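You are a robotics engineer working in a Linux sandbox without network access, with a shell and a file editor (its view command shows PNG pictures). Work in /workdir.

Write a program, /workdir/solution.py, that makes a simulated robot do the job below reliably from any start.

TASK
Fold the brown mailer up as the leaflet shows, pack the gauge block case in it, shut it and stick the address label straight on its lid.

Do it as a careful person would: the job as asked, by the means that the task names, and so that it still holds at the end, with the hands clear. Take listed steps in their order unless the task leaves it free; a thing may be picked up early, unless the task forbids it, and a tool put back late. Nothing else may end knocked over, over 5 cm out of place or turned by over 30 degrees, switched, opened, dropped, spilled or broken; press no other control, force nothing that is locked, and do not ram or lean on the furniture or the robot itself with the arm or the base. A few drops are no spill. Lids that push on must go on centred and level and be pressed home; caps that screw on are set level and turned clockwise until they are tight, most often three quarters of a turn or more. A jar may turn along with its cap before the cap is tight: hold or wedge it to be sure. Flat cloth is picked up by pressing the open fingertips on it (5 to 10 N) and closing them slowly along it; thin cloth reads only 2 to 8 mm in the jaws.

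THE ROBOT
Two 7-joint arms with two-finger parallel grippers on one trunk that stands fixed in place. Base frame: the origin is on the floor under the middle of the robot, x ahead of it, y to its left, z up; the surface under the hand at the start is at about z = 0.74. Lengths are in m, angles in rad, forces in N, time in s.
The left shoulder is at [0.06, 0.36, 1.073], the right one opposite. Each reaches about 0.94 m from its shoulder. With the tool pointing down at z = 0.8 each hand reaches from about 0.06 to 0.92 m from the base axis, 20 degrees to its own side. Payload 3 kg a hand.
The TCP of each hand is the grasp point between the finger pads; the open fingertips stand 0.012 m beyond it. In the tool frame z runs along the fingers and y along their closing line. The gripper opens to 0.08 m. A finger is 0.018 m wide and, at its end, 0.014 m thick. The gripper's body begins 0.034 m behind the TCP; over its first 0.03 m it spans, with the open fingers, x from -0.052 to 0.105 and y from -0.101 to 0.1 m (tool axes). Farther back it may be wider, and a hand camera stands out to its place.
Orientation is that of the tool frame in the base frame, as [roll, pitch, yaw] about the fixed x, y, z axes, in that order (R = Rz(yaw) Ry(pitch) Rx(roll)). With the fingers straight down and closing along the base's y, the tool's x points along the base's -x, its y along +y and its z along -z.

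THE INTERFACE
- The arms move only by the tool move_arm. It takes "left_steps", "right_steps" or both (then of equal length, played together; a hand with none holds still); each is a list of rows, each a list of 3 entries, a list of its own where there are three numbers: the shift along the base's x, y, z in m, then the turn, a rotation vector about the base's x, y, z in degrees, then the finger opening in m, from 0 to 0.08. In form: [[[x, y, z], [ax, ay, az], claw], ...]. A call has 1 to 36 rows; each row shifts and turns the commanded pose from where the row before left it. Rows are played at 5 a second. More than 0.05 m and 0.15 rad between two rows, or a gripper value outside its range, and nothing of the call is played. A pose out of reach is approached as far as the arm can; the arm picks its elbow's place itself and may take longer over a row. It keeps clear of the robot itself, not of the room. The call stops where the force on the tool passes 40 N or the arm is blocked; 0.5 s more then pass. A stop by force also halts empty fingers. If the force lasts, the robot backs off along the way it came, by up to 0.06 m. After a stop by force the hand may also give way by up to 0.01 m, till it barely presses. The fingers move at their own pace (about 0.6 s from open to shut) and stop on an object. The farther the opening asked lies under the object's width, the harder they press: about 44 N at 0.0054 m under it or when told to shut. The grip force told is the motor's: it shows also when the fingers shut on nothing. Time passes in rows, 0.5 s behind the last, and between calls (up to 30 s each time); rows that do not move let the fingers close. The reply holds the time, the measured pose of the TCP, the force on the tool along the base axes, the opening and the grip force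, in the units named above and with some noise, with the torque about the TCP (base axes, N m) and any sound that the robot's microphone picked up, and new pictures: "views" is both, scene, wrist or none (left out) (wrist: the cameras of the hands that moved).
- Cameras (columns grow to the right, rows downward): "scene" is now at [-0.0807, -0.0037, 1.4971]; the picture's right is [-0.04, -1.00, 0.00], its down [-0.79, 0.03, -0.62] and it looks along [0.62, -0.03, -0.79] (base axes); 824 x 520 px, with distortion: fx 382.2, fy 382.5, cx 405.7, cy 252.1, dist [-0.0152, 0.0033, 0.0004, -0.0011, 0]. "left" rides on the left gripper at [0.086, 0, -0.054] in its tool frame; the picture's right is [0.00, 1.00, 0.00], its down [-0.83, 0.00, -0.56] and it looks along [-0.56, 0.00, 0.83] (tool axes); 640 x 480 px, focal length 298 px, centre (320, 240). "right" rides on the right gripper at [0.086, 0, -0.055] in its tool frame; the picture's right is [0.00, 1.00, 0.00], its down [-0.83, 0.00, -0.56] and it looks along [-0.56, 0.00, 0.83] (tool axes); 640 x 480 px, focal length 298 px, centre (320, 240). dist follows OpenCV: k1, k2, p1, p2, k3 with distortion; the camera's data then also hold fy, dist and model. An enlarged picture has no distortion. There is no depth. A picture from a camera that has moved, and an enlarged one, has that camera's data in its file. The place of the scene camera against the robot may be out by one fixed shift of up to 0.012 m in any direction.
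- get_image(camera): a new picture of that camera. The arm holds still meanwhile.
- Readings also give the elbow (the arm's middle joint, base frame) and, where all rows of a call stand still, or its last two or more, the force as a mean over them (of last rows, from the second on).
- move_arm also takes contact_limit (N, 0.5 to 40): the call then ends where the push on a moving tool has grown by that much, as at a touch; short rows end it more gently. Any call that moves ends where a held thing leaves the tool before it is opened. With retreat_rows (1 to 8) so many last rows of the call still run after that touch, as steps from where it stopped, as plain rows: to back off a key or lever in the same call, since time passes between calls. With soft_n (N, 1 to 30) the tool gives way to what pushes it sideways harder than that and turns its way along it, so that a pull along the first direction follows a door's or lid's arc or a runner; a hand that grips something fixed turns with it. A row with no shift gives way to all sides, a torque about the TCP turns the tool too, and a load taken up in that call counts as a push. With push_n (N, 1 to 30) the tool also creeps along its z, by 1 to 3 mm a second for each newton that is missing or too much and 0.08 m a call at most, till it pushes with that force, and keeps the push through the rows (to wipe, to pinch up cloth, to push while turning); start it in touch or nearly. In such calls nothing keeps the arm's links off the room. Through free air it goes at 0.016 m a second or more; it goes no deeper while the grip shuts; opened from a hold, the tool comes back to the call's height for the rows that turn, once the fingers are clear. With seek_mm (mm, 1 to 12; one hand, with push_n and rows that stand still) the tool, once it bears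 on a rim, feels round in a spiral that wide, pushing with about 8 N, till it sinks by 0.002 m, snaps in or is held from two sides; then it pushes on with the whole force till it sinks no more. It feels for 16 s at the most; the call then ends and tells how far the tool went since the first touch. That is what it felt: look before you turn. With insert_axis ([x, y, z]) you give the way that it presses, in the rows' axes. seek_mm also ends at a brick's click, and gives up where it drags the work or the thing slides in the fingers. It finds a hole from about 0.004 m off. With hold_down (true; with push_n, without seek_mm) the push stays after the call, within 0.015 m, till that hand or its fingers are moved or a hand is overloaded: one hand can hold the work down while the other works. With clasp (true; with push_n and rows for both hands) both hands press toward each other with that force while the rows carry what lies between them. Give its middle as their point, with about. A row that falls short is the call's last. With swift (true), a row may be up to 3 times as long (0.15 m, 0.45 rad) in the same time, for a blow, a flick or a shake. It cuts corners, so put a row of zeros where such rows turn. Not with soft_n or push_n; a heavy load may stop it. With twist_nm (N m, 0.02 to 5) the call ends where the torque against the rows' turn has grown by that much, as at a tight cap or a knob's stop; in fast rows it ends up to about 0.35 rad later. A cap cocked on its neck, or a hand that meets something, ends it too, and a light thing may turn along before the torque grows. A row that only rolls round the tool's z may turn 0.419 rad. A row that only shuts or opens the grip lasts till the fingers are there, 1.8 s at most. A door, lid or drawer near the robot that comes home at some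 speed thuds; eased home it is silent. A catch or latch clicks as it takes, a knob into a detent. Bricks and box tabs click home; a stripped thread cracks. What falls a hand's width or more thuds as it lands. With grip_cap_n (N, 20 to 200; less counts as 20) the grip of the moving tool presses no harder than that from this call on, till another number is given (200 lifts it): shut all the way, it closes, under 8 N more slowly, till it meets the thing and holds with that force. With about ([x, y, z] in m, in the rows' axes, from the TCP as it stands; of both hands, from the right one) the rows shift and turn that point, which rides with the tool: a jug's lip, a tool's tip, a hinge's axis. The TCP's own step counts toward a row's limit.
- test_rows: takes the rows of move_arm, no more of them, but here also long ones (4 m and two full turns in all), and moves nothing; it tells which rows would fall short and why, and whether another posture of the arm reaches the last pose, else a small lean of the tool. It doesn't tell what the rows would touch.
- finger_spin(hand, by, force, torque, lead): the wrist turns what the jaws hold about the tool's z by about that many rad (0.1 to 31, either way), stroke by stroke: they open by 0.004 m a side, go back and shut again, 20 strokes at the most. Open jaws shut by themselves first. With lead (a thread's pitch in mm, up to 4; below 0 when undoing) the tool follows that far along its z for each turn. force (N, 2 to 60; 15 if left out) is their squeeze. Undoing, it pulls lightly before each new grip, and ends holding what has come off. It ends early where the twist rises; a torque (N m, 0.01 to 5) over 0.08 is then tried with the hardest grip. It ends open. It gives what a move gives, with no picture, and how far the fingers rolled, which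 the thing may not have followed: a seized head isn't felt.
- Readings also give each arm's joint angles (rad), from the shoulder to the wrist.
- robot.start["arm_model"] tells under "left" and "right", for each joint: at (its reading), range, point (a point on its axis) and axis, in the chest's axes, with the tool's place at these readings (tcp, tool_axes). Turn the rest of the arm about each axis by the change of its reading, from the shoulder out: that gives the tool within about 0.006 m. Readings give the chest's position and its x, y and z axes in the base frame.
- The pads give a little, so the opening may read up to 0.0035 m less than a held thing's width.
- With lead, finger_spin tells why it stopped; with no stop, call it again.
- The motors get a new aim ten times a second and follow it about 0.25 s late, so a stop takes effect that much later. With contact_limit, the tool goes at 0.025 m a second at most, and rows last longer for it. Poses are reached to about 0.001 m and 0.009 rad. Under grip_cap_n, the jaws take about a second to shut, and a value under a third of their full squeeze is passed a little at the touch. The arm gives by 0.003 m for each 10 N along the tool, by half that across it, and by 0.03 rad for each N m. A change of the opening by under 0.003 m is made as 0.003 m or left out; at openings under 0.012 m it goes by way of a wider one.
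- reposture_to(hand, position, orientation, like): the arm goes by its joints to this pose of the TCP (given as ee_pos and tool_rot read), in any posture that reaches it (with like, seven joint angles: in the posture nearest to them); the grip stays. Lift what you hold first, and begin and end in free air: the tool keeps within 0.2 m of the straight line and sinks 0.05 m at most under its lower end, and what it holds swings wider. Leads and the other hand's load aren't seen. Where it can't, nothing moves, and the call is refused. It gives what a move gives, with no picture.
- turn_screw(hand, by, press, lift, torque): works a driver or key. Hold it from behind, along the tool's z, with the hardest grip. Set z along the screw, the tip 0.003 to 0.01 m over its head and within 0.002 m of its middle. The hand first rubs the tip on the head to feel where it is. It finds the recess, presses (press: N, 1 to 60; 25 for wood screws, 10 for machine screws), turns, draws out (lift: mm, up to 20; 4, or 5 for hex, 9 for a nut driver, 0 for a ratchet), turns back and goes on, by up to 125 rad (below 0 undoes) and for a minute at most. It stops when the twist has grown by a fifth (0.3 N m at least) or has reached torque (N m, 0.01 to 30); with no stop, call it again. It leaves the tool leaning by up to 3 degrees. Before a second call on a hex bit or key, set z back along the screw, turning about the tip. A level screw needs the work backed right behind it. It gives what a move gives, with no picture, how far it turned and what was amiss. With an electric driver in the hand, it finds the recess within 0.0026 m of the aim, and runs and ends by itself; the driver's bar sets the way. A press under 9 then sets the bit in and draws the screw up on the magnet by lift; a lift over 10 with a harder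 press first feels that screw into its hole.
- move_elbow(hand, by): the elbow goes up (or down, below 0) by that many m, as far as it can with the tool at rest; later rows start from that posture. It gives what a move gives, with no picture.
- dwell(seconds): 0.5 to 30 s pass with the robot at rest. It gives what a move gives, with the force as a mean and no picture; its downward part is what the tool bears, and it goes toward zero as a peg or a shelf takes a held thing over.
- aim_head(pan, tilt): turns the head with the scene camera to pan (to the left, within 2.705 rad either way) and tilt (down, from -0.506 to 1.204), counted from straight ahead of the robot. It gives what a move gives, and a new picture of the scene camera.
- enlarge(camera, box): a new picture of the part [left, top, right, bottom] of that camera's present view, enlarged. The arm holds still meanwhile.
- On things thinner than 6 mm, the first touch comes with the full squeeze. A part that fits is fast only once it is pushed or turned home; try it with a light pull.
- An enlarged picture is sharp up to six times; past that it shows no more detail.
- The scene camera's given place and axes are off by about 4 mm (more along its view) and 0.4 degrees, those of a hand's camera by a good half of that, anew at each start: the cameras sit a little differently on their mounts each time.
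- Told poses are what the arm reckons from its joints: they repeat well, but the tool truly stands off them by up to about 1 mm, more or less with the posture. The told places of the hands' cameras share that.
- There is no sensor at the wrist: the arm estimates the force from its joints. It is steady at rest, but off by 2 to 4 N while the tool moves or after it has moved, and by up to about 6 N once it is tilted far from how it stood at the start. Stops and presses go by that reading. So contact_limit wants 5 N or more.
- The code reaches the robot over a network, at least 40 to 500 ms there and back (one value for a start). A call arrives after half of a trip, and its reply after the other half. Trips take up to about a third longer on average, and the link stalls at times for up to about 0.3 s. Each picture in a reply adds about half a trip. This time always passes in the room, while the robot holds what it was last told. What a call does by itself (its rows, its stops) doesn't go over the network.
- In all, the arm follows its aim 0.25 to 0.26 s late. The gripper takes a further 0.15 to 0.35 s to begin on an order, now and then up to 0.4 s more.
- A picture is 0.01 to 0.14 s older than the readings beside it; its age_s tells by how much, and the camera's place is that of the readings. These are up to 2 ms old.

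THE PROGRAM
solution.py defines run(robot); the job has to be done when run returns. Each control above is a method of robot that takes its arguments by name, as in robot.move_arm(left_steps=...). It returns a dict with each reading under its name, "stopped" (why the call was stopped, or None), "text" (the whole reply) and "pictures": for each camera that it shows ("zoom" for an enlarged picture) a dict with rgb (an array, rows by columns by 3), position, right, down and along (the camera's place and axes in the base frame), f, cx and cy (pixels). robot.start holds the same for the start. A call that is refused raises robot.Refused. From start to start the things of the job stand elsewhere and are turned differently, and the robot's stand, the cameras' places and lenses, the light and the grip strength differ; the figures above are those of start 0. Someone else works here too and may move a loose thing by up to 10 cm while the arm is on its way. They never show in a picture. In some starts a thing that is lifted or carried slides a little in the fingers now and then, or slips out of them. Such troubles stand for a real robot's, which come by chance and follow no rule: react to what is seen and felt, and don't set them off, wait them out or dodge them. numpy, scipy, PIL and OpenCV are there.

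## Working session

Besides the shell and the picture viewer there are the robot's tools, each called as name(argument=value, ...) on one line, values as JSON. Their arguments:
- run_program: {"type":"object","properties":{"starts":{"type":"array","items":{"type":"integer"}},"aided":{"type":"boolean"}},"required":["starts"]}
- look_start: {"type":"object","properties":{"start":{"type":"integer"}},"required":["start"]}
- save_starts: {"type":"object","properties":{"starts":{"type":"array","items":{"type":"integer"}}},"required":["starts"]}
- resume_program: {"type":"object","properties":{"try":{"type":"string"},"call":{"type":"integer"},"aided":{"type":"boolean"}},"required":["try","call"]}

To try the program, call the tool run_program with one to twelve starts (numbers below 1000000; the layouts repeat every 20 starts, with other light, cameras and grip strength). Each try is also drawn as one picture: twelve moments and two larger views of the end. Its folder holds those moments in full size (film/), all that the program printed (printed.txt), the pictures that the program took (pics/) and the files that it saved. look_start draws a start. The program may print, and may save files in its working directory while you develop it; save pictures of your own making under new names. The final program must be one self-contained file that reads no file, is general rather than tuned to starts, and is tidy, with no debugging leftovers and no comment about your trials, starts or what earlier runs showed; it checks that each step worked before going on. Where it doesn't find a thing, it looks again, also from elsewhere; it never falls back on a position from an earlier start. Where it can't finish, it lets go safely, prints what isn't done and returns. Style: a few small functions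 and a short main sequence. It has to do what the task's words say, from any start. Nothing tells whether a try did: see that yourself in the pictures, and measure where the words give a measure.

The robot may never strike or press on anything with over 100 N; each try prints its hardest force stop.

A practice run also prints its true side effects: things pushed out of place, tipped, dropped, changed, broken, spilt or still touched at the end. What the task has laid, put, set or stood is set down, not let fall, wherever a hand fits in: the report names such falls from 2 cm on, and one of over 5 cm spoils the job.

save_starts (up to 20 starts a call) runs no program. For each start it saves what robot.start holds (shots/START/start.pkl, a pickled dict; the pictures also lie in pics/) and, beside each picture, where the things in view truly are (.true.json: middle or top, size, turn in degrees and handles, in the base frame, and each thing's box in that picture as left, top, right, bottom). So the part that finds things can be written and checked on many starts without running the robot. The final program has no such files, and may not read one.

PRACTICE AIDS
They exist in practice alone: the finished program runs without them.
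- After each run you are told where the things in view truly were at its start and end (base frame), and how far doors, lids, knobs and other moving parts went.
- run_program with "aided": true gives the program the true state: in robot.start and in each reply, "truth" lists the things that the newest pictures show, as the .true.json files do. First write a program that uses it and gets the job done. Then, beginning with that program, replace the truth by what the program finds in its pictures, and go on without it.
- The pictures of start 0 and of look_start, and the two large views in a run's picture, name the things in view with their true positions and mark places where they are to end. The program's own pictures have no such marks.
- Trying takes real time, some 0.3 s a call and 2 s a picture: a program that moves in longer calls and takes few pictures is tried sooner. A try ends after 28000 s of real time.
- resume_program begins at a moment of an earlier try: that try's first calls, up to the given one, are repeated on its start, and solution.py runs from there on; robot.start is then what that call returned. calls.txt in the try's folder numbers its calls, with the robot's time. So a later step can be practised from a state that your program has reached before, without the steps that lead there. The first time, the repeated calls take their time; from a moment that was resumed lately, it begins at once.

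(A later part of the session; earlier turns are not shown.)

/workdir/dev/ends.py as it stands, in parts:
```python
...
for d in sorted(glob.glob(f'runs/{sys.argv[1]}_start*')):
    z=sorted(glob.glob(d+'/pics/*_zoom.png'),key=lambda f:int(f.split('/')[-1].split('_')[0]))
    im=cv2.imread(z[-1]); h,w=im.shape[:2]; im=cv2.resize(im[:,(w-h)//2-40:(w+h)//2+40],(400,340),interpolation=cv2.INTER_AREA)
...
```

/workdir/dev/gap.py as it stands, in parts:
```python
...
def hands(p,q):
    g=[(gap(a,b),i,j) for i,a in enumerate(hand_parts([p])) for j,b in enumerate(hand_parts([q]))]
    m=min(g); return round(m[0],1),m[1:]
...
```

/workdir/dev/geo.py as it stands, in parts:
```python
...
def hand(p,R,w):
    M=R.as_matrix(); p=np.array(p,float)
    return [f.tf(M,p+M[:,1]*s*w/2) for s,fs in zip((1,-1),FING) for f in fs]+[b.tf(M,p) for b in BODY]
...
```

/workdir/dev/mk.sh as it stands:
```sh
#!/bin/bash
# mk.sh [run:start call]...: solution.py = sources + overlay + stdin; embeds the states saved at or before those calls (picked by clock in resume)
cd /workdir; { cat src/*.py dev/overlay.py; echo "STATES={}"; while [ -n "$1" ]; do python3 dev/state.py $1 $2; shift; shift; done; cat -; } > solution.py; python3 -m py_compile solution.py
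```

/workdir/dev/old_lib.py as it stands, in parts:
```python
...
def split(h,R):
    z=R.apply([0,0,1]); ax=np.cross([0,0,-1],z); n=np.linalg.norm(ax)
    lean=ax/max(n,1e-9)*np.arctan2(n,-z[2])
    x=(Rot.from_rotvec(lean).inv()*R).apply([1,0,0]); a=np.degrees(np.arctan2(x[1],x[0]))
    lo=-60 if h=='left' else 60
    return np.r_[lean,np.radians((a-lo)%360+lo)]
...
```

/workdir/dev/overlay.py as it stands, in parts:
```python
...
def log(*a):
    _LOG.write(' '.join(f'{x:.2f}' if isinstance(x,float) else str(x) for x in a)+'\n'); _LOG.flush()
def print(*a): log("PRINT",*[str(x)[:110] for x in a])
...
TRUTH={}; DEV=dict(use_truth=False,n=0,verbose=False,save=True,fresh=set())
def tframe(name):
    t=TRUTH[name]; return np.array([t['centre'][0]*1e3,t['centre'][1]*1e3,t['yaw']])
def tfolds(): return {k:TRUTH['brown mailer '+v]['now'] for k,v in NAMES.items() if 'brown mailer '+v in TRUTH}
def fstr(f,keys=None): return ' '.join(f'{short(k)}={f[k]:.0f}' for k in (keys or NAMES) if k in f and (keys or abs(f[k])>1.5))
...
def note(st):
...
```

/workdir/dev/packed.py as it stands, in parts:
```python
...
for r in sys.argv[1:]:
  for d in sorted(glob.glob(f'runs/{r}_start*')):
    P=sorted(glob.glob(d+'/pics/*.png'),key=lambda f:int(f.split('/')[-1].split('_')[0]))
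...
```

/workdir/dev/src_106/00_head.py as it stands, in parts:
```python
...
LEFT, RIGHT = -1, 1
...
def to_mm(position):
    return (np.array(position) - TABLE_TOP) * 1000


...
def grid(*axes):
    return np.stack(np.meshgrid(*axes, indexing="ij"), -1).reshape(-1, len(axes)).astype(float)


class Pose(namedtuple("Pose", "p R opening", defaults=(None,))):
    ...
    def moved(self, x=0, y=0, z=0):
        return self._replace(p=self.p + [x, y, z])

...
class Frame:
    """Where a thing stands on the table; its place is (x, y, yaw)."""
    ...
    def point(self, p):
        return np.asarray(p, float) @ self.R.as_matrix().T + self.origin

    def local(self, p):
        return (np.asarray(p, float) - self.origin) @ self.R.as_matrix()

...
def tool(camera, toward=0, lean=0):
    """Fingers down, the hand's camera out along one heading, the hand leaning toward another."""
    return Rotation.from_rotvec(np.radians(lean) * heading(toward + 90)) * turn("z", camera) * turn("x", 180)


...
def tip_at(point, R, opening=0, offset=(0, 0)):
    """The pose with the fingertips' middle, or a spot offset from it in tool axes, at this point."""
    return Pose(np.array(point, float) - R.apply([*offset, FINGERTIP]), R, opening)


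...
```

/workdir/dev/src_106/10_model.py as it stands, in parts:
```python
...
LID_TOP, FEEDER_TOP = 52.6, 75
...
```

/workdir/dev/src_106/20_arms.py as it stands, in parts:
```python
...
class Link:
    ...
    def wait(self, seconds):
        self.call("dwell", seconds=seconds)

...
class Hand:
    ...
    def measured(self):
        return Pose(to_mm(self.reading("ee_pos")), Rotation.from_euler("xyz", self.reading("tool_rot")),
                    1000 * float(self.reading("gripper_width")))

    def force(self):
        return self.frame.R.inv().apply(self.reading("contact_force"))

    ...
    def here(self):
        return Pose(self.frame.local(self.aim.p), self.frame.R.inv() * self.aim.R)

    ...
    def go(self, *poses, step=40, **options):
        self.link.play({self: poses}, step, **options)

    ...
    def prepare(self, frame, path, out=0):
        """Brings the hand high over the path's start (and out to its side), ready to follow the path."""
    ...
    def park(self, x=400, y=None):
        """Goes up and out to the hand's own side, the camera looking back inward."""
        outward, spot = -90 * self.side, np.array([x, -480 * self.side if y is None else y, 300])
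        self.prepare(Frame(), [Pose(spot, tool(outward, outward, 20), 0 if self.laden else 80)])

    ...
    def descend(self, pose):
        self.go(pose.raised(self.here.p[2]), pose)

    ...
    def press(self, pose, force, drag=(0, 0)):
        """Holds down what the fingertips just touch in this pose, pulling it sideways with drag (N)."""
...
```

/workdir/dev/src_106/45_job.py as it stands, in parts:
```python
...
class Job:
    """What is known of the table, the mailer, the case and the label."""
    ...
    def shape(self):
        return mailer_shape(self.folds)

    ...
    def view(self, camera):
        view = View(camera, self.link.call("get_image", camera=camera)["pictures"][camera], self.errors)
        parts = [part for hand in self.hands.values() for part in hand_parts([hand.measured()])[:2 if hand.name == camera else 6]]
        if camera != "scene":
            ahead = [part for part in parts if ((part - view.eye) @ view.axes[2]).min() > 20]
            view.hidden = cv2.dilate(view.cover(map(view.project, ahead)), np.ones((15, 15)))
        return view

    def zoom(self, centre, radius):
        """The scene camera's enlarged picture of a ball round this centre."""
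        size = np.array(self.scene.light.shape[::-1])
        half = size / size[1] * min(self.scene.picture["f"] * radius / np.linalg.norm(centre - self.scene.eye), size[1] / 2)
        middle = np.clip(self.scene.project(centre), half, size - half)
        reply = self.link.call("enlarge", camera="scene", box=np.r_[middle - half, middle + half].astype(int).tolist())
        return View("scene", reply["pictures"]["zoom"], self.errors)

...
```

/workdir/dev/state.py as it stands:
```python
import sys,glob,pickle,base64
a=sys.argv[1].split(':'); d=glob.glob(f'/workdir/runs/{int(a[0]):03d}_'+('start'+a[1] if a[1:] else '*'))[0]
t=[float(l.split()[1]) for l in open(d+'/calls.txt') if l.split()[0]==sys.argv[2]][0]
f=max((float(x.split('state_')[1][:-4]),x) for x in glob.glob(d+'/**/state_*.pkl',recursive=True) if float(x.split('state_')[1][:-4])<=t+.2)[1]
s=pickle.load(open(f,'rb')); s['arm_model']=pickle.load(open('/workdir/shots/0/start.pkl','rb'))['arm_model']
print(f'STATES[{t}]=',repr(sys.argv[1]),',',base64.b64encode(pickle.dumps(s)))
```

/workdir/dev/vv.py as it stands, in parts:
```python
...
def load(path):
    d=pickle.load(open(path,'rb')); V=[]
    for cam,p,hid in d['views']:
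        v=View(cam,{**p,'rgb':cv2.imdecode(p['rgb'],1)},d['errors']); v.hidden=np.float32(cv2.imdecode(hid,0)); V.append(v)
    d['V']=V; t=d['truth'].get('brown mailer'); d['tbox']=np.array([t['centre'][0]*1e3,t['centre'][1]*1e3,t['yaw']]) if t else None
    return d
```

View /workdir/dev/m.png

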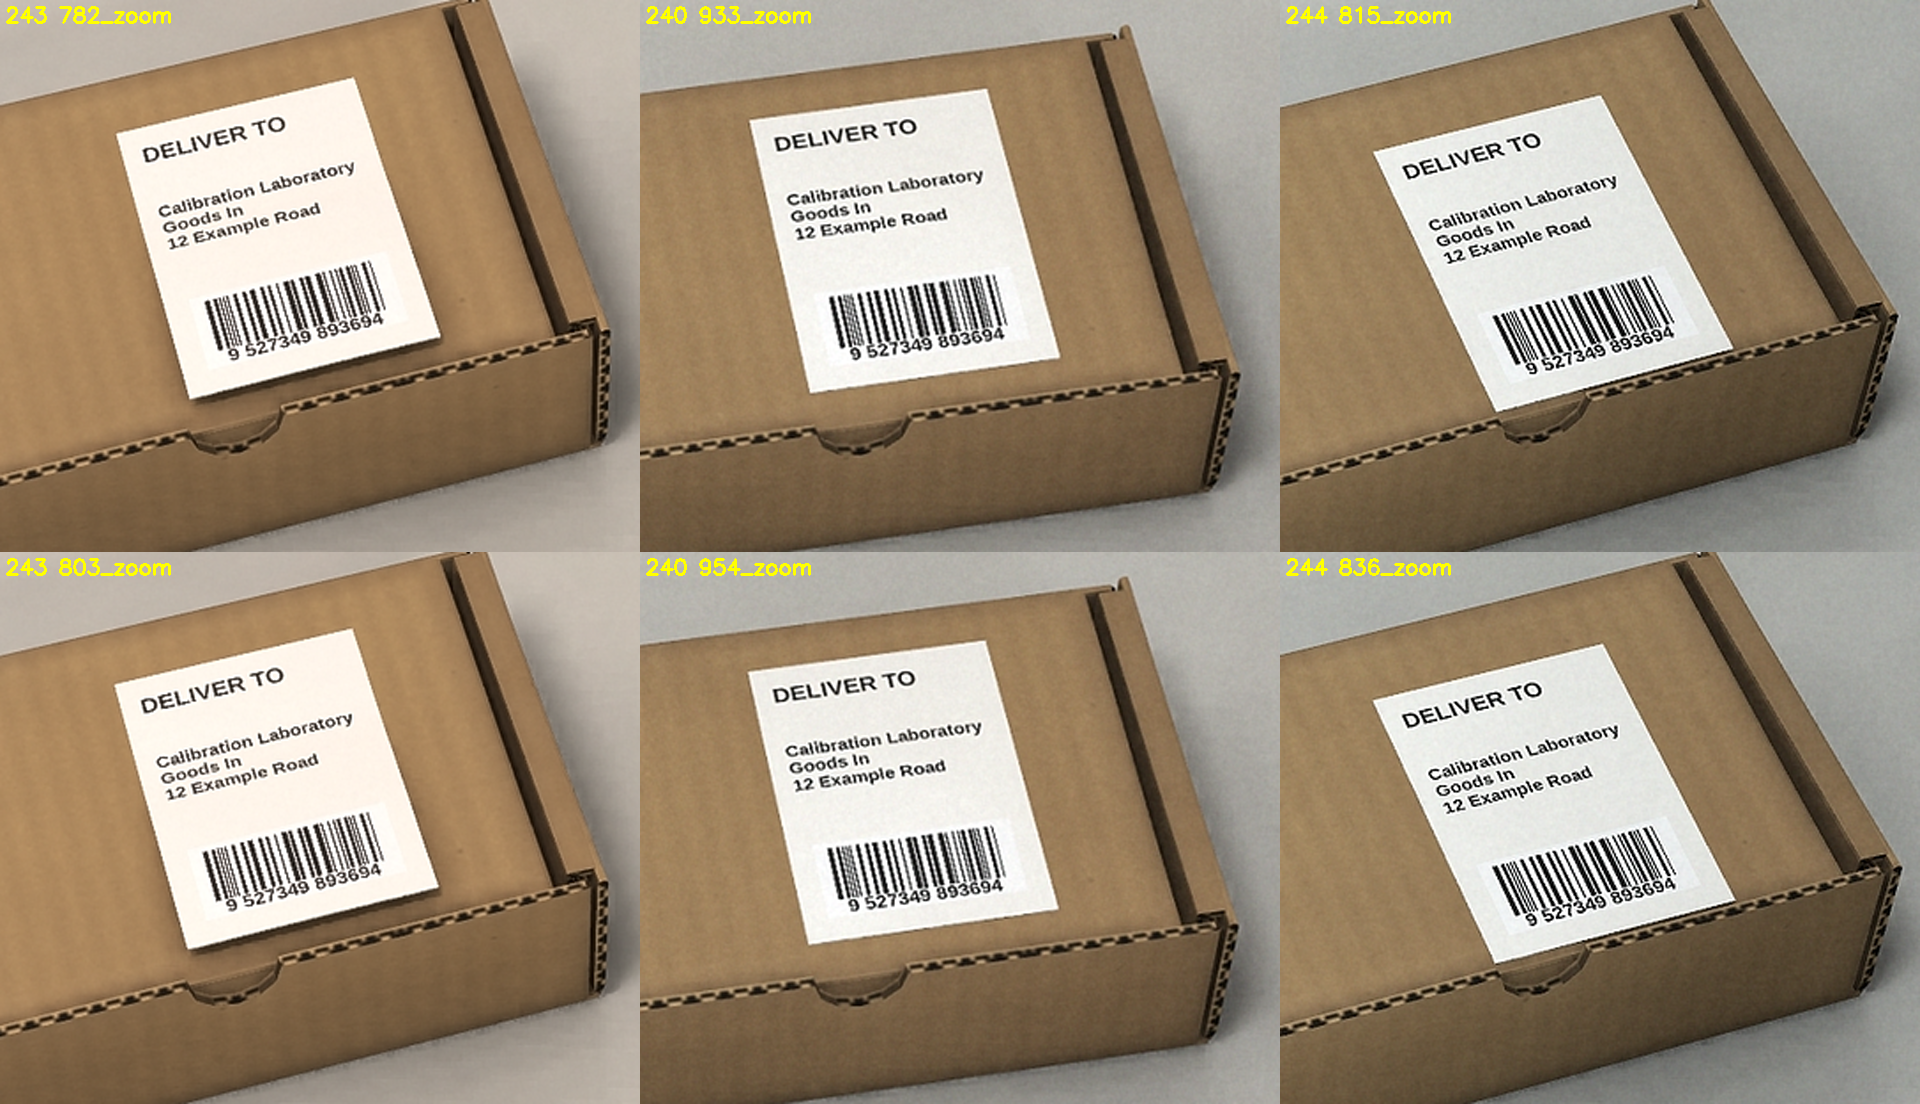

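```bash
cd /workdir && cat > dev/labels.py <<'E'
import cv2,numpy as np,glob,sys
ims=[]
for r in sys.argv[1:]:
  for d in sorted(glob.glob(f'runs/{r}_start*')):
    z=sorted(glob.glob(d+'/pics/*_zoom.png'),key=lambda f:int(f.split('/')[-1].split('_')[0]))
    im=cv2.imread(z[-1]); h,w=im.shape[:2]
    im=cv2.resize(im[int(h*.42):int(h*.8),int(w*.42):int(w*.8)],(320,240),interpolation=cv2.INTER_CUBIC); cv2.putText(im,d[-3:],(5,22),0,.7,(0,255,255),2); ims.append(im)
while len(ims)%6: ims.append(0*ims[0])
cv2.imwrite('dev/m.png',np.vstack([np.hstack(ims[k:k+6]) for k in range(0,len(ims),6)]))
E
python3 dev/labels.py 104 106; cat dev/overlay.py | head -90; sed -n 712,732p runs/107_start243/calls.txt
```

```text
# ======== development overlay
import builtins, pickle, base64, traceback
np.set_printoptions(precision=1,suppress=True,linewidth=220)
_LOG=open('log.txt','w')
def log(*a):
    _LOG.write(' '.join(f'{x:.2f}' if isinstance(x,float) else str(x) for x in a)+'\n'); _LOG.flush()
def print(*a): log("PRINT",*[str(x)[:110] for x in a])
NAMES={'front':'front wall','back':'back wall','lid':'lid','tuck':'tuck flap'}
for _n in('left','right'):
    NAMES.update({f'{_n} back ear':f'{_n} back ear',f'{_n} front ear':f'{_n} front ear',f'{_n} wall':f'{_n} outer wall',f'{_n} rim':f'{_n} wall top',f'{_n} liner':f'{_n} inner wall',f'{_n} wing':f'{_n} lid wing'})
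def short(n): return ''.join(w[0] for w in NAMES[n].split()).upper()
TRUTH={}; DEV=dict(use_truth=False,n=0,verbose=False,save=True,fresh=set())
def tframe(name):
    t=TRUTH[name]; return np.array([t['centre'][0]*1e3,t['centre'][1]*1e3,t['yaw']])
def tfolds(): return {k:TRUTH['brown mailer '+v]['now'] for k,v in NAMES.items() if 'brown mailer '+v in TRUTH}
def fstr(f,keys=None): return ' '.join(f'{short(k)}={f[k]:.0f}' for k in (keys or NAMES) if k in f and (keys or abs(f[k])>1.5))
def place(F): return np.r_[F.origin[:2],F.yaw]
def dpl(a,b,m=360): d=a-b; d[2]=(d[2]+m/2)%m-m/2; return d
def note(st):
    DEV['fresh']={t['name'] for t in st.get('truth') or []}
    for t in st.get('truth') or []:
        if sum(u['name']==t['name'] for u in st['truth'])>1 or t['name']=='setting ring': continue
        o=TRUTH.get(t['name'])
        if o and 'centre' in t and not t['name'].startswith('brown mailer') and np.linalg.norm(np.subtract(o['centre'],t['centre']))>.004 and t['name'] not in DEV.get('held',()):
            log(f"@{st['clock']} MOVED",t['name'],o['centre'],o.get('yaw'),'->',t['centre'],t.get('yaw'),t.get('tilt'),st['left_ee_pos'],st['right_ee_pos'])
        if o and t['name']=='brown mailer' and np.linalg.norm(np.subtract(o['centre'],t['centre']))>.008 and min(st[h+'_ee_pos'][2] for h in('left','right'))>.81:
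            log(f"@{st['clock']} BOX JUMP",o['centre'],o['yaw'],'->',t['centre'],t['yaw'],st['left_ee_pos'],st['right_ee_pos'])
        TRUTH[t['name']]=t
_call=Link.call
def call(self,control,**a):
    st=_call(self,control,**a); note(st)
    for l in st.get('text','').split('\n'):
        if l and not l.startswith(('clock','left_','right_','chest','head','left joints','right joints','stopped: None','taken','stops so far','truth','hardest press')) and 'times; it has' not in l: log(f"@{st['clock']} >>",l.replace('approached as far as the arm can','').replace('; the commanded pose is now the measured one','').replace('the force on the tool passed its limit','force').split('(the readings')[0][:130])
    if control=='move_arm':
        for h in self.hands.values():
            f=np.linalg.norm(h.reading('contact_force'))
            if f>DEV.get('fmax',(0,))[0]: DEV['fmax']=(round(float(f)),h.name,f"@{st['clock']}")
        if DEV['verbose']: log(f"  @{st['clock']}",*[x for h in self.hands.values() if h.name+'_steps' in a for x in(h.name[0],h.frame.local(h.measured().p),'f',h.force(),'w',round(h.measured().opening,1))],fstr(tfolds(),DEV.get('show')),tframe('brown mailer') if TRUTH else '')
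    return st
Link.call=call
_postures=Hand.postures
def postures(self,*a):
    q,e=_postures(self,*a); DEV['ease']=e[0]; return q,e
Hand.postures=postures
_site=better_site
def better_site(job,*a):
    r=_site(job,*a)
    if r is not None and DEV.get('sites'): log('   site',DEV.get('step'),job.box.place,'->',r,*DEV.pop('merits',()))
    return r
_prepare=Hand.prepare
def prepare(self,frame,path,out=0):
    try: _prepare(self,frame,path,out)
    finally:
        if DEV.get('ease',1)<0.3: log('   ease',DEV.get('step'),self.name,float(DEV['ease']),len(path))
Hand.prepare=prepare
_feel=Hand.feel_table
def feel(self,pose):
    r=_feel(self,pose)
    if abs(r-0.3)>0.8: log('   table',self.name,float(r),self.force())
    return r
Hand.feel_table=feel
def save_views(job,views,tag,**more):
    if not DEV['save']: return
    DEV['n']+=1
    pickle.dump(dict(tag=tag,views=[(v.camera,{**v.picture,'rgb':cv2.imencode('.png',v.picture['rgb'])[1]},cv2.imencode('.png',np.uint8(v.hidden))[1]) for v in views],errors=job.errors,box=place(job.box),folds=dict(job.folds),truth=dict(TRUTH),tfolds=tfolds(),fresh=DEV['fresh'],clock=job.link.state['clock'],**more),open(f"look{DEV['n']:02d}.pkl",'wb'))
def save_state(job):
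    pickle.dump(dict(errors=job.errors,folds=job.folds,frames={k:place(getattr(job,k)) for k in('box','case','label')},room=(job.room.edge,job.room.slant,cv2.imencode('.png',np.uint8(job.room.heights/10))[1].tobytes(),job.room.left),openings={s:h.aim.opening for s,h in job.hands.items()}),open(f"state_{job.link.state['clock']}.pkl",'wb'))
def resume(robot):
    DEV['which'],blob=STATES[min(STATES,key=lambda t:abs(t-robot.start['clock']))]
    d=pickle.loads(base64.b64decode(blob)); robot.start.setdefault('arm_model',d['arm_model']); job=Job(robot); note(robot.start)
    job.errors.update(d['errors']); job.folds=d['folds']
    for k,v in d['frames'].items(): setattr(job,k,Frame(*v))
    job.room=Room.__new__(Room); job.room.left=(*d['room'],job.label.origin[1]+65)[3]; job.room.edge,job.room.slant=d['room'][:2]; job.room.heights=10.*cv2.imdecode(np.frombuffer(d['room'][2],np.uint8),0)
    for h in job.hands.values():
        h.frame=job.box
        if h.aim.opening<6: h.aim=h.aim.opened(0)
    job.scene=job.view('scene'); return job
def snap(job,tag,centre=(0,0,40),r=130,hands=()):
    save_views(job,[job.zoom(job.box.point(centre),r),*[job.view(h) for h in hands]],tag,hands=hands_of(job))
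def step(words): return next(s for s in STEPS if words in s.words)
_cal=Job.calibrate
def calibrate(self,views):
    save_views(self,[self.scene,*views],'calibrate'); _cal(self,views)
    log('calibrated',*[np.round(e,2).tolist() for e in self.errors.values()],'box err',dpl(place(self.box),tframe('brown mailer')) if TRUTH else '')
Job.calibrate=calibrate
_views=Job.views
def views(self):
    v=_views(self); DEV['views']=v; return v
Job.views=views
_look=Job.look
712 1227.2 s move_arm
713 1228.8 s move_arm
714 1231.8 s move_arm
715 1233.6 s move_arm
716 1234.4 s move_arm
717 1236.8 s reposture_to
718 1237.6 s move_arm
719 1238.4 s reposture_to
720 1238.5 s enlarge
721 1238.8 s get_image
722 1239.0 s get_image
723 1240.8 s enlarge
724 1241.1 s enlarge
725 1241.4 s enlarge
726 1242.4 s move_arm
727 1244.1 s reposture_to
728 1246.0 s move_arm
729 1248.2 s reposture_to
730 1250.0 s move_arm
731 1250.1 s get_image
732 1251.2 s move_arm
```

View /workdir/dev/m.png

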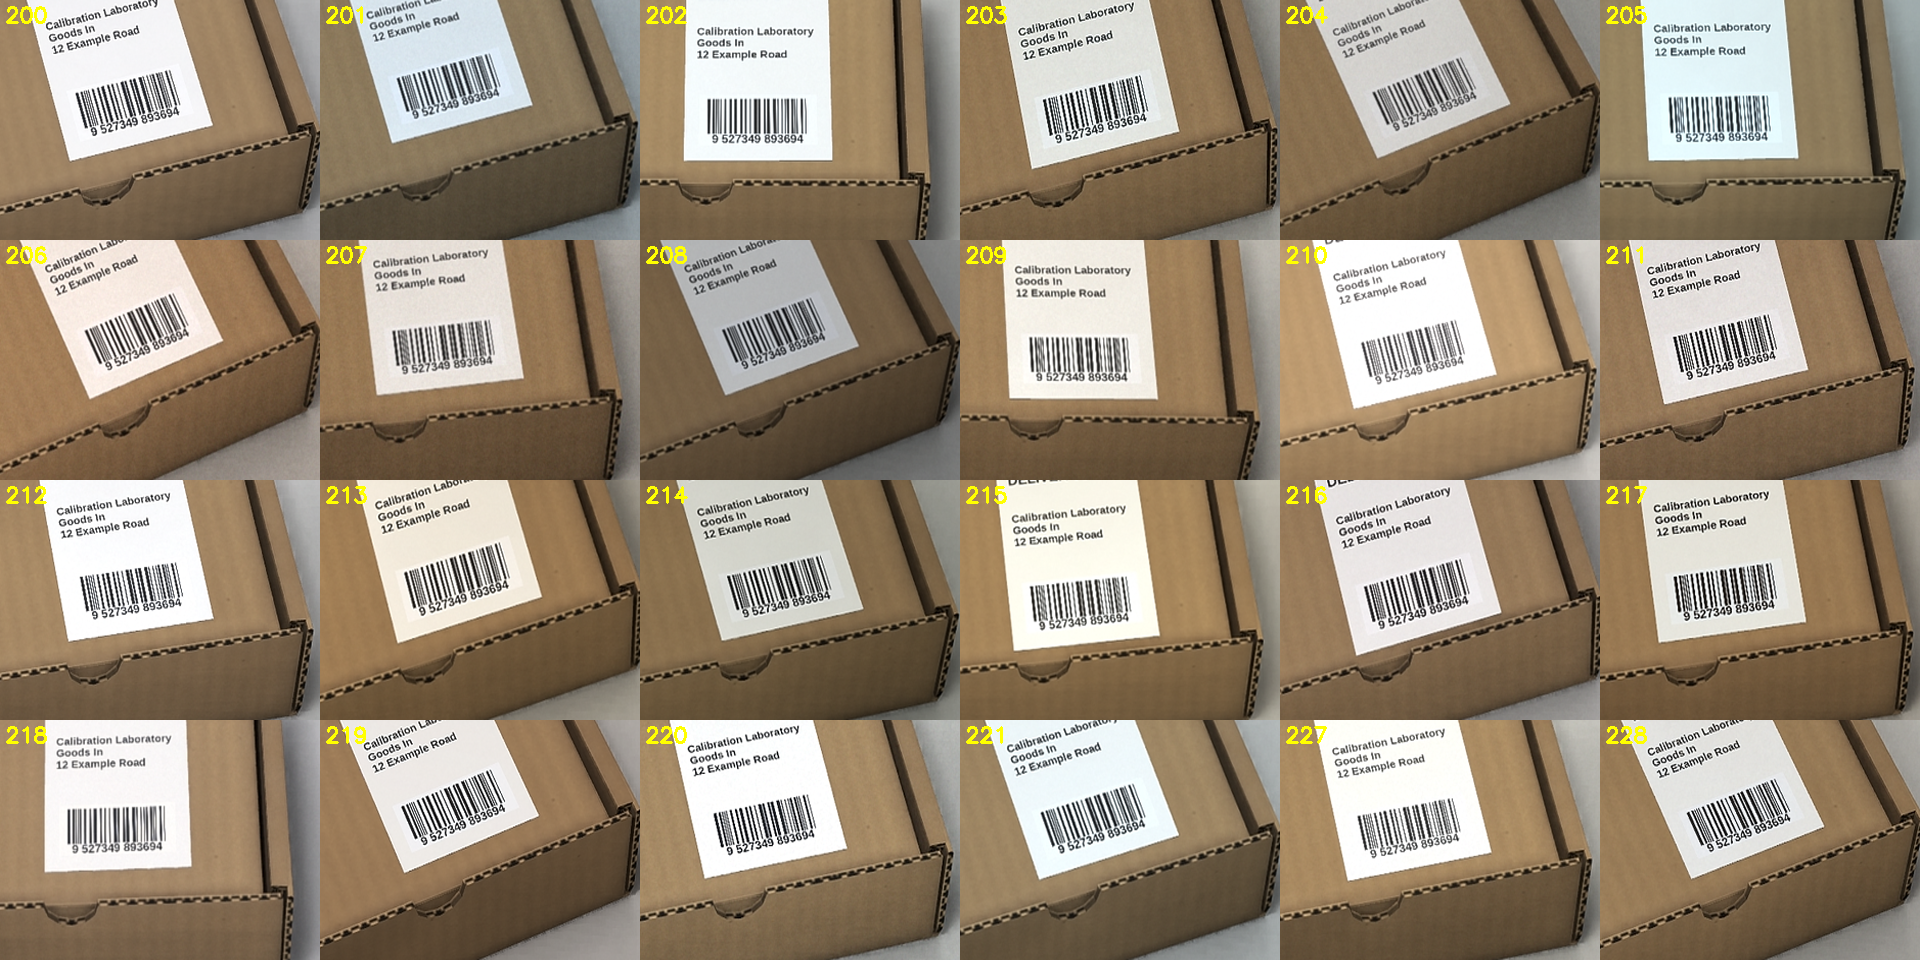

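```bash
cd /workdir && python3 - <<'E' > /tmp/arm.txt
import pickle,base64
print("ARM=pickle.loads(base64.b64decode(%r))"%base64.b64encode(pickle.dumps(pickle.load(open('shots/3/start.pkl','rb'))['arm_model'])).decode())
E
cat > /tmp/t.py <<'E'
def bare(robot,box):
    robot.start.setdefault('arm_model',ARM); job=Job(robot); note(robot.start)
    job.box=Frame(*box); job.scene=job.view('scene')
    job.folds.update({k:90 for k in job.folds if k!='floor'})
    return job
def run(robot):
    job=bare(robot,(421,90,-73)); hand=job.hands[RIGHT]
    log('truth',tframe('brown mailer'),TRUTH.get('address label'))
    job.box=Frame(*tframe('brown mailer'))
    mid=job.box.local(np.r_[tframe('address label')[:2],0]); log('mid',mid)
    def see(tag):
        hand.go(hand.here._replace(p=np.array([120,20,200.])),step=30)
        v=job.zoom(job.box.point([mid[0],-40,50]),45)
        cv2.imwrite(f'see_{tag}.png',v.picture['rgb'][:,:,::-1]); log(tag,TRUTH['address label'],fstr(tfolds(),['lid','tuck']))
    at=lambda x,y,z: tip_at((mid[0]+x,mid[1]+y,z),tool(0))
    job.hands[LEFT].park()
    hand.prepare(job.box,[at(0,-27,45)])
    see('0')
    hand.descend(at(0,-27,62))
    free=hand.force()
    for z in (56,54,52,50,48,46,44.4):
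        hand.go(at(0,-27,z),step=2); log('z',z,hand.frame.local(hand.measured().p)[2]-12,hand.force()-free)
    hand.go(at(0,-27,62),step=4); see('1')
    for k,(y,f) in enumerate(((-27,8),(-27,15),(-34,15),(-9,15))):
        hand.descend(at(0,y,62)); free=hand.force()
        hand.press(at(0,y,48),f); job.link.wait(3); log('press',y,f,hand.frame.local(hand.measured().p)[2]-12,hand.force()-free)
        hand.go(at(0,y,62),step=4); see(str(2+k))
    hand.descend(at(0,10,62)); hand.press(at(0,10,50),6)
    hand.go(hand.here.moved(y=-42,z=-3),step=3); log('wipe',hand.frame.local(hand.measured().p),hand.force()-free)
    hand.go(hand.here.moved(z=15),step=4); see('6')
    job.link.wait(20); see('7')
E
cat /tmp/arm.txt /tmp/t.py | bash dev/mk.sh
```

```text
(no output)
```

resume_program(try="107_start243", call=723, aided=true)

```text
start 243: the program ran to its end; ended at 1352 s after 66 calls; force stops 0; side effects: none; picture: runs/108_start243/film.png
truly, at the start (base frame, m): brown mailer middle [0.439, 0.055, 0.741], turned -91.0 degrees; gauge block case middle [0.638, -0.16, 0.752], turned 154.0 degrees; brown mailer inside top [0.443, 0.055, 0.743], turned -91.0 degrees; address label middle [0.587, 0.318, 0.815], turned -95.0 degrees; label feeder middle [0.629, 0.314, 0.777], turned -95.0 degrees; large round plug gauge middle [0.592, -0.357, 0.786], turned -90.0 degrees; triangle plug gauge middle [0.536, -0.357, 0.786], turned -90.0 degrees; brown mailer right lid wing middle [0.591, -0.043, 0.741], turned to 0.0 degrees (shut 90.0, open 0.0); brown mailer left inner wall middle [0.442, 0.223, 0.741], turned to 0.0 degrees (shut 90.0, open 0.0); brown mailer right back ear middle [0.512, -0.054, 0.741], turned to 0.0 degrees (shut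 90.0, open 0.0); small round plug gauge middle [0.48, -0.357, 0.786], turned -90.0 degrees; brown mailer left back ear middle [0.516, 0.161, 0.741], turned to 0.0 degrees (shut 90.0, open 0.0); brown mailer left wall top middle [0.441, 0.196, 0.741], turned to 0.0 degrees (shut 90.0, open 0.0); brown mailer left lid wing middle [0.594, 0.146, 0.741], turned to 0.0 degrees (shut 90.0, open 0.0); brown mailer left outer wall middle [0.441, 0.168, 0.741], turned to -0.0 degrees (shut 90.0, open 0.0); mailer leaflet middle [0.859, -0.003, 0.873], turned -83.0 degrees
truly, at the end (base frame, m): brown mailer middle [0.381, 0.079, 0.741], turned -74.0 degrees; address label middle [0.382, 0.057, 0.79], turned -74.0 degrees; brown mailer right wall top middle [0.404, -0.003, 0.791], turned to 86.6 degrees (shut 90.0, open 0.0); brown mailer right lid wing middle [0.401, 0.005, 0.77], turned to 90.7 degrees (shut 90.0, open 0.0); brown mailer right outer wall middle [0.405, -0.006, 0.766], turned to 89.4 degrees (shut 90.0, open 0.0); brown mailer right inner wall middle [0.403, 0.0, 0.767], turned to 92.6 degrees (shut 90.0, open 0.0); brown mailer lid middle [0.381, 0.079, 0.788], turned to 91.1 degrees (shut 90.0, open 0.0); brown mailer back wall middle [0.431, 0.093, 0.766], turned to 91.5 degrees (shut 90.0, open 0.0); brown mailer tuck flap middle [0.333, 0.065, 0.765], turned to 88.4 degrees (shut 90.0, open 0.0); brown mailer front wall middle [0.33, 0.065, 0.766], turned to 88.9 degrees (shut 90.0, open 0.0); brown mailer left wall top middle [0.358, 0.161, 0.791], turned to 83.9 degrees (shut 90.0, open 0.0); brown mailer left lid wing middle [0.36, 0.153, 0.77], turned to 90.1 degrees (shut 90.0, open 0.0); brown mailer left back ear middle [0.386, 0.169, 0.764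], turned to 89.5 degrees (shut 90.0, open 0.0); brown mailer left inner wall middle [0.359, 0.157, 0.767], turned to 95.2 degrees (shut 90.0, open 0.0); brown mailer left outer wall middle [0.357, 0.164, 0.766], turned to 89.4 degrees (shut 90.0, open 0.0); small round plug gauge middle [0.48, -0.357, 0.786], turned -90.0 degrees
truly, parts that move: brown mailer right lid wing turns from 90 (shut) to 0 (open) degrees: 0 at the start, 0 to 154.5 on the way, 90.7 at the end; brown mailer left inner wall turns from 90 (shut) to 0 (open) degrees: 0 at the start, 0 to 128 on the way, 95.2 at the end; brown mailer right back ear turns from 90 (shut) to 0 (open) degrees: 0 at the start, -26.7 to 149.6 on the way, 89.5 at the end; brown mailer left back ear turns from 90 (shut) to 0 (open) degrees: 0 at the start, -26.7 to 151.4 on the way, 89.5 at the end; brown mailer left wall top turns from 90 (shut) to 0 (open) degrees: 0 at the start, -0.7 to 86.3 on the way, 83.9 at the end; brown mailer left lid wing turns from 90 (shut) to 0 (open) degrees: 0 at the start, 0 to 155.2 on the way, 90.1 at the end; brown mailer left outer wall turns from 90 (shut) to 0 (open) degrees: -0 at the start, -0.1 to 90.5 on the way, 89.4 at the end; brown mailer right inner wall turns from 90 (shut) to 0 (open) degrees: 0 at the start, 0 to 130.9 on the way, 92.6 at the end
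```

```bash
cd /workdir && cp dev/final_107.py solution.py; cut -c1-250 runs/108_start243/log.txt; python3 - <<'E'
import cv2,numpy as np
ims=[]
for k in range(8):
    im=cv2.resize(cv2.imread(f'runs/108_start243/see_{k}.png'),(480,320),interpolation=cv2.INTER_AREA); cv2.putText(im,str(k),(5,22),0,.7,(0,255,255),2); ims.append(im)
cv2.imwrite('dev/m.png',np.vstack([np.hstack(ims[:4]),np.hstack(ims[4:])]))
E
```

```text
truth [421.  90. -73.] {'name': 'address label', 'centre': [0.422, 0.068, 0.791], 'size': [0.06, 0.08, 0.0], 'yaw': -73.0, 'tilt': 3, 'foot_top_z': [0.79, 0.792]}
mid [21.3 -5.5  0. ]
0 {'name': 'address label', 'centre': [0.422, 0.068, 0.791], 'size': [0.06, 0.08, 0.0], 'yaw': -73.0, 'tilt': 3, 'foot_top_z': [0.79, 0.792]} L=91 TF=88
z 56 56.40 [1.1 0.8 0.1]
z 54 54.40 [ 1.5  1.1 -0.4]
z 52 52.50 [1.3 1.7 0.5]
z 50 51.70 [2.9 1.6 3.8]
z 48 51.30 [3.9 0.7 7.2]
z 46 50.90 [ 4.9 -0.1 10.5]
z 44.40 50.50 [ 6.3 -1.  15.1]
1 {'name': 'address label', 'centre': [0.422, 0.068, 0.79], 'size': [0.06, 0.08, 0.0], 'yaw': -73.0, 'tilt': 3, 'foot_top_z': [0.787, 0.792]} L=92 TF=88
press -27 8 50.50 [ 3.5 -2.1 15.7]
2 {'name': 'address label', 'centre': [0.422, 0.068, 0.79], 'size': [0.06, 0.08, 0.0], 'yaw': -73.0, 'tilt': 3, 'foot_top_z': [0.787, 0.792]} L=92 TF=88
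press -27 15 50.70 [ 1.8 -2.9 18.5]
3 {'name': 'address label', 'centre': [0.422, 0.068, 0.79], 'size': [0.06, 0.08, 0.0], 'yaw': -73.0, 'tilt': 3, 'foot_top_z': [0.787, 0.792]} L=92 TF=88
press -34 15 49.70 [ 2.6 -0.7 15.6]
4 {'name': 'address label', 'centre': [0.422, 0.068, 0.79], 'size': [0.06, 0.08, 0.0], 'yaw': -73.0, 'tilt': 3, 'foot_top_z': [0.787, 0.792]} L=92 TF=88
press -9 15 51.70 [ 5.6  1.8 16.8]
5 {'name': 'address label', 'centre': [0.422, 0.068, 0.79], 'size': [0.06, 0.08, 0.0], 'yaw': -73.0, 'tilt': 3, 'foot_top_z': [0.787, 0.792]} L=92 TF=88
@1326.7 MOVED gauge block case [0.429, 0.097, 0.755] -81.00 -> [0.392, 0.087, 0.755] -82.00 0 [0.3997, 0.4802, 1.0402] [0.3951, 0.0601, 0.8027]
@1326.7 MOVED address label [0.422, 0.068, 0.79] -73.00 -> [0.384, 0.058, 0.79] -74.00 3 [0.3997, 0.4802, 1.0402] [0.3951, 0.0601, 0.8027]
wipe [ 21.  -33.5  62.7] [ 0.1  8.8 12.3]
6 {'name': 'address label', 'centre': [0.382, 0.057, 0.79], 'size': [0.06, 0.08, 0.0], 'yaw': -74.0, 'tilt': 3, 'foot_top_z': [0.787, 0.792]} L=91 TF=88
7 {'name': 'address label', 'centre': [0.382, 0.057, 0.79], 'size': [0.06, 0.08, 0.0], 'yaw': -74.0, 'tilt': 3, 'foot_top_z': [0.787, 0.792]} L=91 TF=88
```

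View /workdir/dev/m.png

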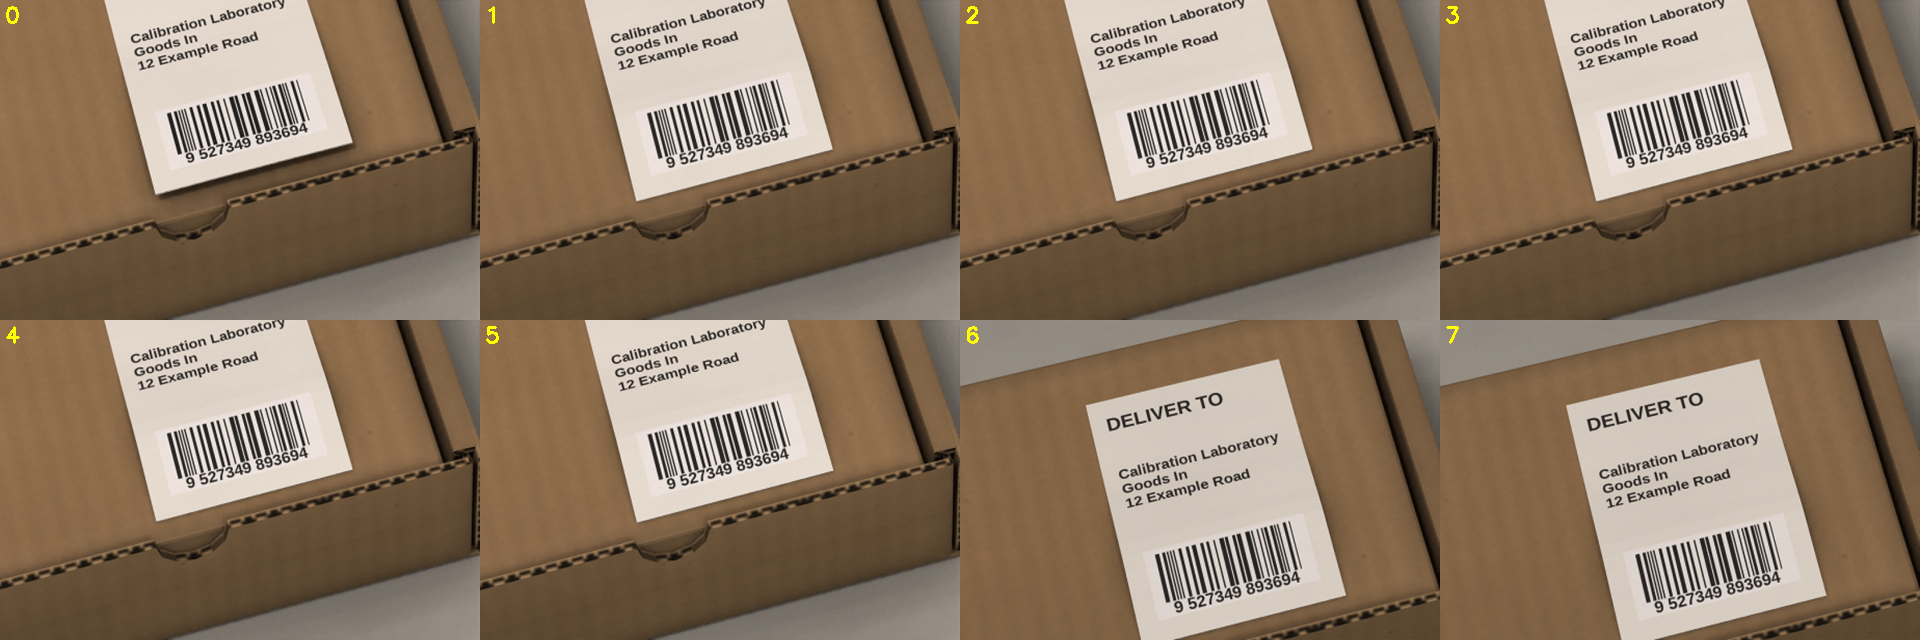

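```bash
cd /workdir && python3 - <<'E'
import json,numpy as np,glob
for f in sorted(glob.glob('src/*.py'))[:2]: exec(open(f).read())
c=json.load(open('runs/107_start243/pics/790_right.json'))
box=Frame(421,90,-73); R=box.R*tool(0)
tcp=to_mm(c['position'])-R.apply([86,0,-55]); print('first dab',box.local(tcp),'-> middle used',box.local(tcp)[:2]-[-19,27])
E
cat > /tmp/t0.py <<'E'
def bare(robot,box):
    robot.start.setdefault('arm_model',ARM); job=Job(robot); note(robot.start)
    job.box=Frame(*box); job.scene=job.view('scene')
    job.folds.update({k:90 for k in job.folds if k!='floor'})
    return job
def setup(robot):
    job=bare(robot,(421,90,-73)); hand=job.hands[RIGHT]; job.hands[LEFT].park()
    def see(tag):
        hand.go(hand.here.moved(z=60),hand.here._replace(p=np.array([120,20,200.])),step=30)
        v=job.zoom(job.box.point([21,-20,50]),60)
        cv2.imwrite(f'see_{tag}.png',v.picture['rgb'][:,:,::-1]); log(tag,TRUTH['address label'],fstr(tfolds(),['lid','tuck']),tframe('brown mailer'))
    return job,hand,see
E
cat > /tmp/t.py <<'E'
def run(robot):
    job,hand,see=setup(robot); middle=np.array([21.,-2.5])
    dabs = [tip_at((x, y, LID_TOP - 4 - 0.05 * (52.5 - y)), tool(0)) for x, y in middle[:2] + grid([-19, 0, 19], [27, 9, -9, -27])]
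    hand.prepare(job.box,dabs)
    hand.descend(dabs[0].moved(z=16))
    hand.go(*[dab.moved(z=z) for dab in dabs for z in (15, 9, 4, 0, 0, 0, 15)], step=15)
    see('0')
    dabs = [tip_at((x, y, LID_TOP - 4 - 0.05 * (52.5 - y)), tool(0,270,4)) for x, y in middle[:2] + grid([0], [27, 9, -9, -27])]
    log('tilt',dabs[0].R.apply([0,1,0])*10)
    hand.descend(dabs[0].moved(z=16)); free=hand.force()
    for dab in dabs:
        hand.go(*[dab.moved(z=z) for z in (15, 9, 4, 0, 0)], step=15); log(dab.p,hand.frame.local(hand.measured().p),hand.force()-free)
        hand.go(dab.moved(z=15))
    see('1')
E
cat /tmp/arm.txt /tmp/t0.py /tmp/t.py | bash dev/mk.sh
```

```text
first dab [ 2.38867384 19.92843038 99.5       ] -> middle used [21.38867384 -7.07156962]
```

resume_program(try="107_start243", call=723, aided=true)

```text
start 243: the program ran to its end; ended at 1287 s after 22 calls; force stops 0; side effects: none; picture: runs/109_start243/film.png
truly, at the start (base frame, m): brown mailer middle [0.439, 0.055, 0.741], turned -91.0 degrees; gauge block case middle [0.638, -0.16, 0.752], turned 154.0 degrees; brown mailer inside top [0.443, 0.055, 0.743], turned -91.0 degrees; address label middle [0.587, 0.318, 0.815], turned -95.0 degrees; label feeder middle [0.629, 0.314, 0.777], turned -95.0 degrees; large round plug gauge middle [0.592, -0.357, 0.786], turned -90.0 degrees; triangle plug gauge middle [0.536, -0.357, 0.786], turned -90.0 degrees; brown mailer right lid wing middle [0.591, -0.043, 0.741], turned to 0.0 degrees (shut 90.0, open 0.0); brown mailer left inner wall middle [0.442, 0.223, 0.741], turned to 0.0 degrees (shut 90.0, open 0.0); brown mailer right back ear middle [0.512, -0.054, 0.741], turned to 0.0 degrees (shut 90.0, open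 0.0); small round plug gauge middle [0.48, -0.357, 0.786], turned -90.0 degrees; brown mailer left back ear middle [0.516, 0.161, 0.741], turned to 0.0 degrees (shut 90.0, open 0.0); brown mailer left wall top middle [0.441, 0.196, 0.741], turned to 0.0 degrees (shut 90.0, open 0.0); brown mailer left lid wing middle [0.594, 0.146, 0.741], turned to 0.0 degrees (shut 90.0, open 0.0); brown mailer left outer wall middle [0.441, 0.168, 0.741], turned to -0.0 degrees (shut 90.0, open 0.0); mailer leaflet middle [0.859, -0.003, 0.873], turned -83.0 degrees
truly, at the end (base frame, m): brown mailer middle [0.421, 0.092, 0.741], turned -73.0 degrees; address label middle [0.422, 0.07, 0.79], turned -73.0 degrees; brown mailer right wall top middle [0.445, 0.01, 0.791], turned to 86.6 degrees (shut 90.0, open 0.0); brown mailer right lid wing middle [0.443, 0.018, 0.77], turned to 90.8 degrees (shut 90.0, open 0.0); brown mailer right outer wall middle [0.446, 0.007, 0.766], turned to 89.4 degrees (shut 90.0, open 0.0); brown mailer right inner wall middle [0.444, 0.014, 0.767], turned to 92.5 degrees (shut 90.0, open 0.0); brown mailer right front ear middle [0.416, 0.001, 0.765], turned to 89.4 degrees (shut 90.0, open 0.0); brown mailer lid middle [0.421, 0.092, 0.788], turned to 91.5 degrees (shut 90.0, open 0.0); brown mailer back wall middle [0.471, 0.106, 0.766], turned to 91.2 degrees (shut 90.0, open 0.0); brown mailer tuck flap middle [0.373, 0.077, 0.765], turned to 87.9 degrees (shut 90.0, open 0.0); brown mailer front wall middle [0.37, 0.077, 0.766], turned to 89.4 degrees (shut 90.0, open 0.0); brown mailer left wall top middle [0.397, 0.173, 0.791], turned to 84.0 degrees (shut 90.0, open 0.0); brown mailer left lid wing middle [0.399, 0.165, 0.77], turned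 to 90.1 degrees (shut 90.0, open 0.0); brown mailer left inner wall middle [0.398, 0.17, 0.767], turned to 95.1 degrees (shut 90.0, open 0.0); brown mailer left outer wall middle [0.396, 0.176, 0.766], turned to 89.4 degrees (shut 90.0, open 0.0); small round plug gauge middle [0.48, -0.357, 0.786], turned -90.0 degrees
truly, parts that move: brown mailer right lid wing turns from 90 (shut) to 0 (open) degrees: 0 at the start, 0 to 90.8 on the way, 90.8 at the end; brown mailer left inner wall turns from 90 (shut) to 0 (open) degrees: 0 at the start, 0 to 95.1 on the way, 95.1 at the end; brown mailer right back ear turns from 90 (shut) to 0 (open) degrees: 0 at the start, 0 to 0 on the way, 0 at the end; brown mailer left back ear turns from 90 (shut) to 0 (open) degrees: 0 at the start, 0 to 0 on the way, 0 at the end; brown mailer left wall top turns from 90 (shut) to 0 (open) degrees: 0 at the start, 0 to 84 on the way, 84 at the end; brown mailer left lid wing turns from 90 (shut) to 0 (open) degrees: 0 at the start, 0 to 90.2 on the way, 90.1 at the end; brown mailer left outer wall turns from 90 (shut) to 0 (open) degrees: -0 at the start, -0 to 89.4 on the way, 89.4 at the end; brown mailer right wall top turns from 90 (shut) to 0 (open) degrees: 86.7 at the start, 86.6 to 86.7 on the way, 86.6 at the end
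```

```bash
cd /workdir && cp dev/final_107.py solution.py; cut -c1-250 runs/109_start243/log.txt
```

```text
0 {'name': 'address label', 'centre': [0.422, 0.07, 0.791], 'size': [0.06, 0.08, 0.0], 'yaw': -73.0, 'tilt': 3, 'foot_top_z': [0.79, 0.792]} L=92 TF=88 [421.  91. -73.]
tilt [  0.  -10.   -0.7]
[21.  23.7 59.2] [20.5 23.7 63.4] [ 2.8 -0.5 13.9]
[21.   5.7 58.3] [20.5  5.9 63.1] [ 2.6 -3.7 14.2]
[ 21.  -12.3  57.4] [ 20.  -12.8  63.9] [ 3.9 -5.2 21. ]
[ 21.  -30.3  56.5] [ 20.8 -29.9  62.6] [ 2.3 -4.  19. ]
1 {'name': 'address label', 'centre': [0.422, 0.07, 0.79], 'size': [0.06, 0.08, 0.0], 'yaw': -73.0, 'tilt': 3, 'foot_top_z': [0.787, 0.792]} L=92 TF=88 [421.  92. -73.]
```

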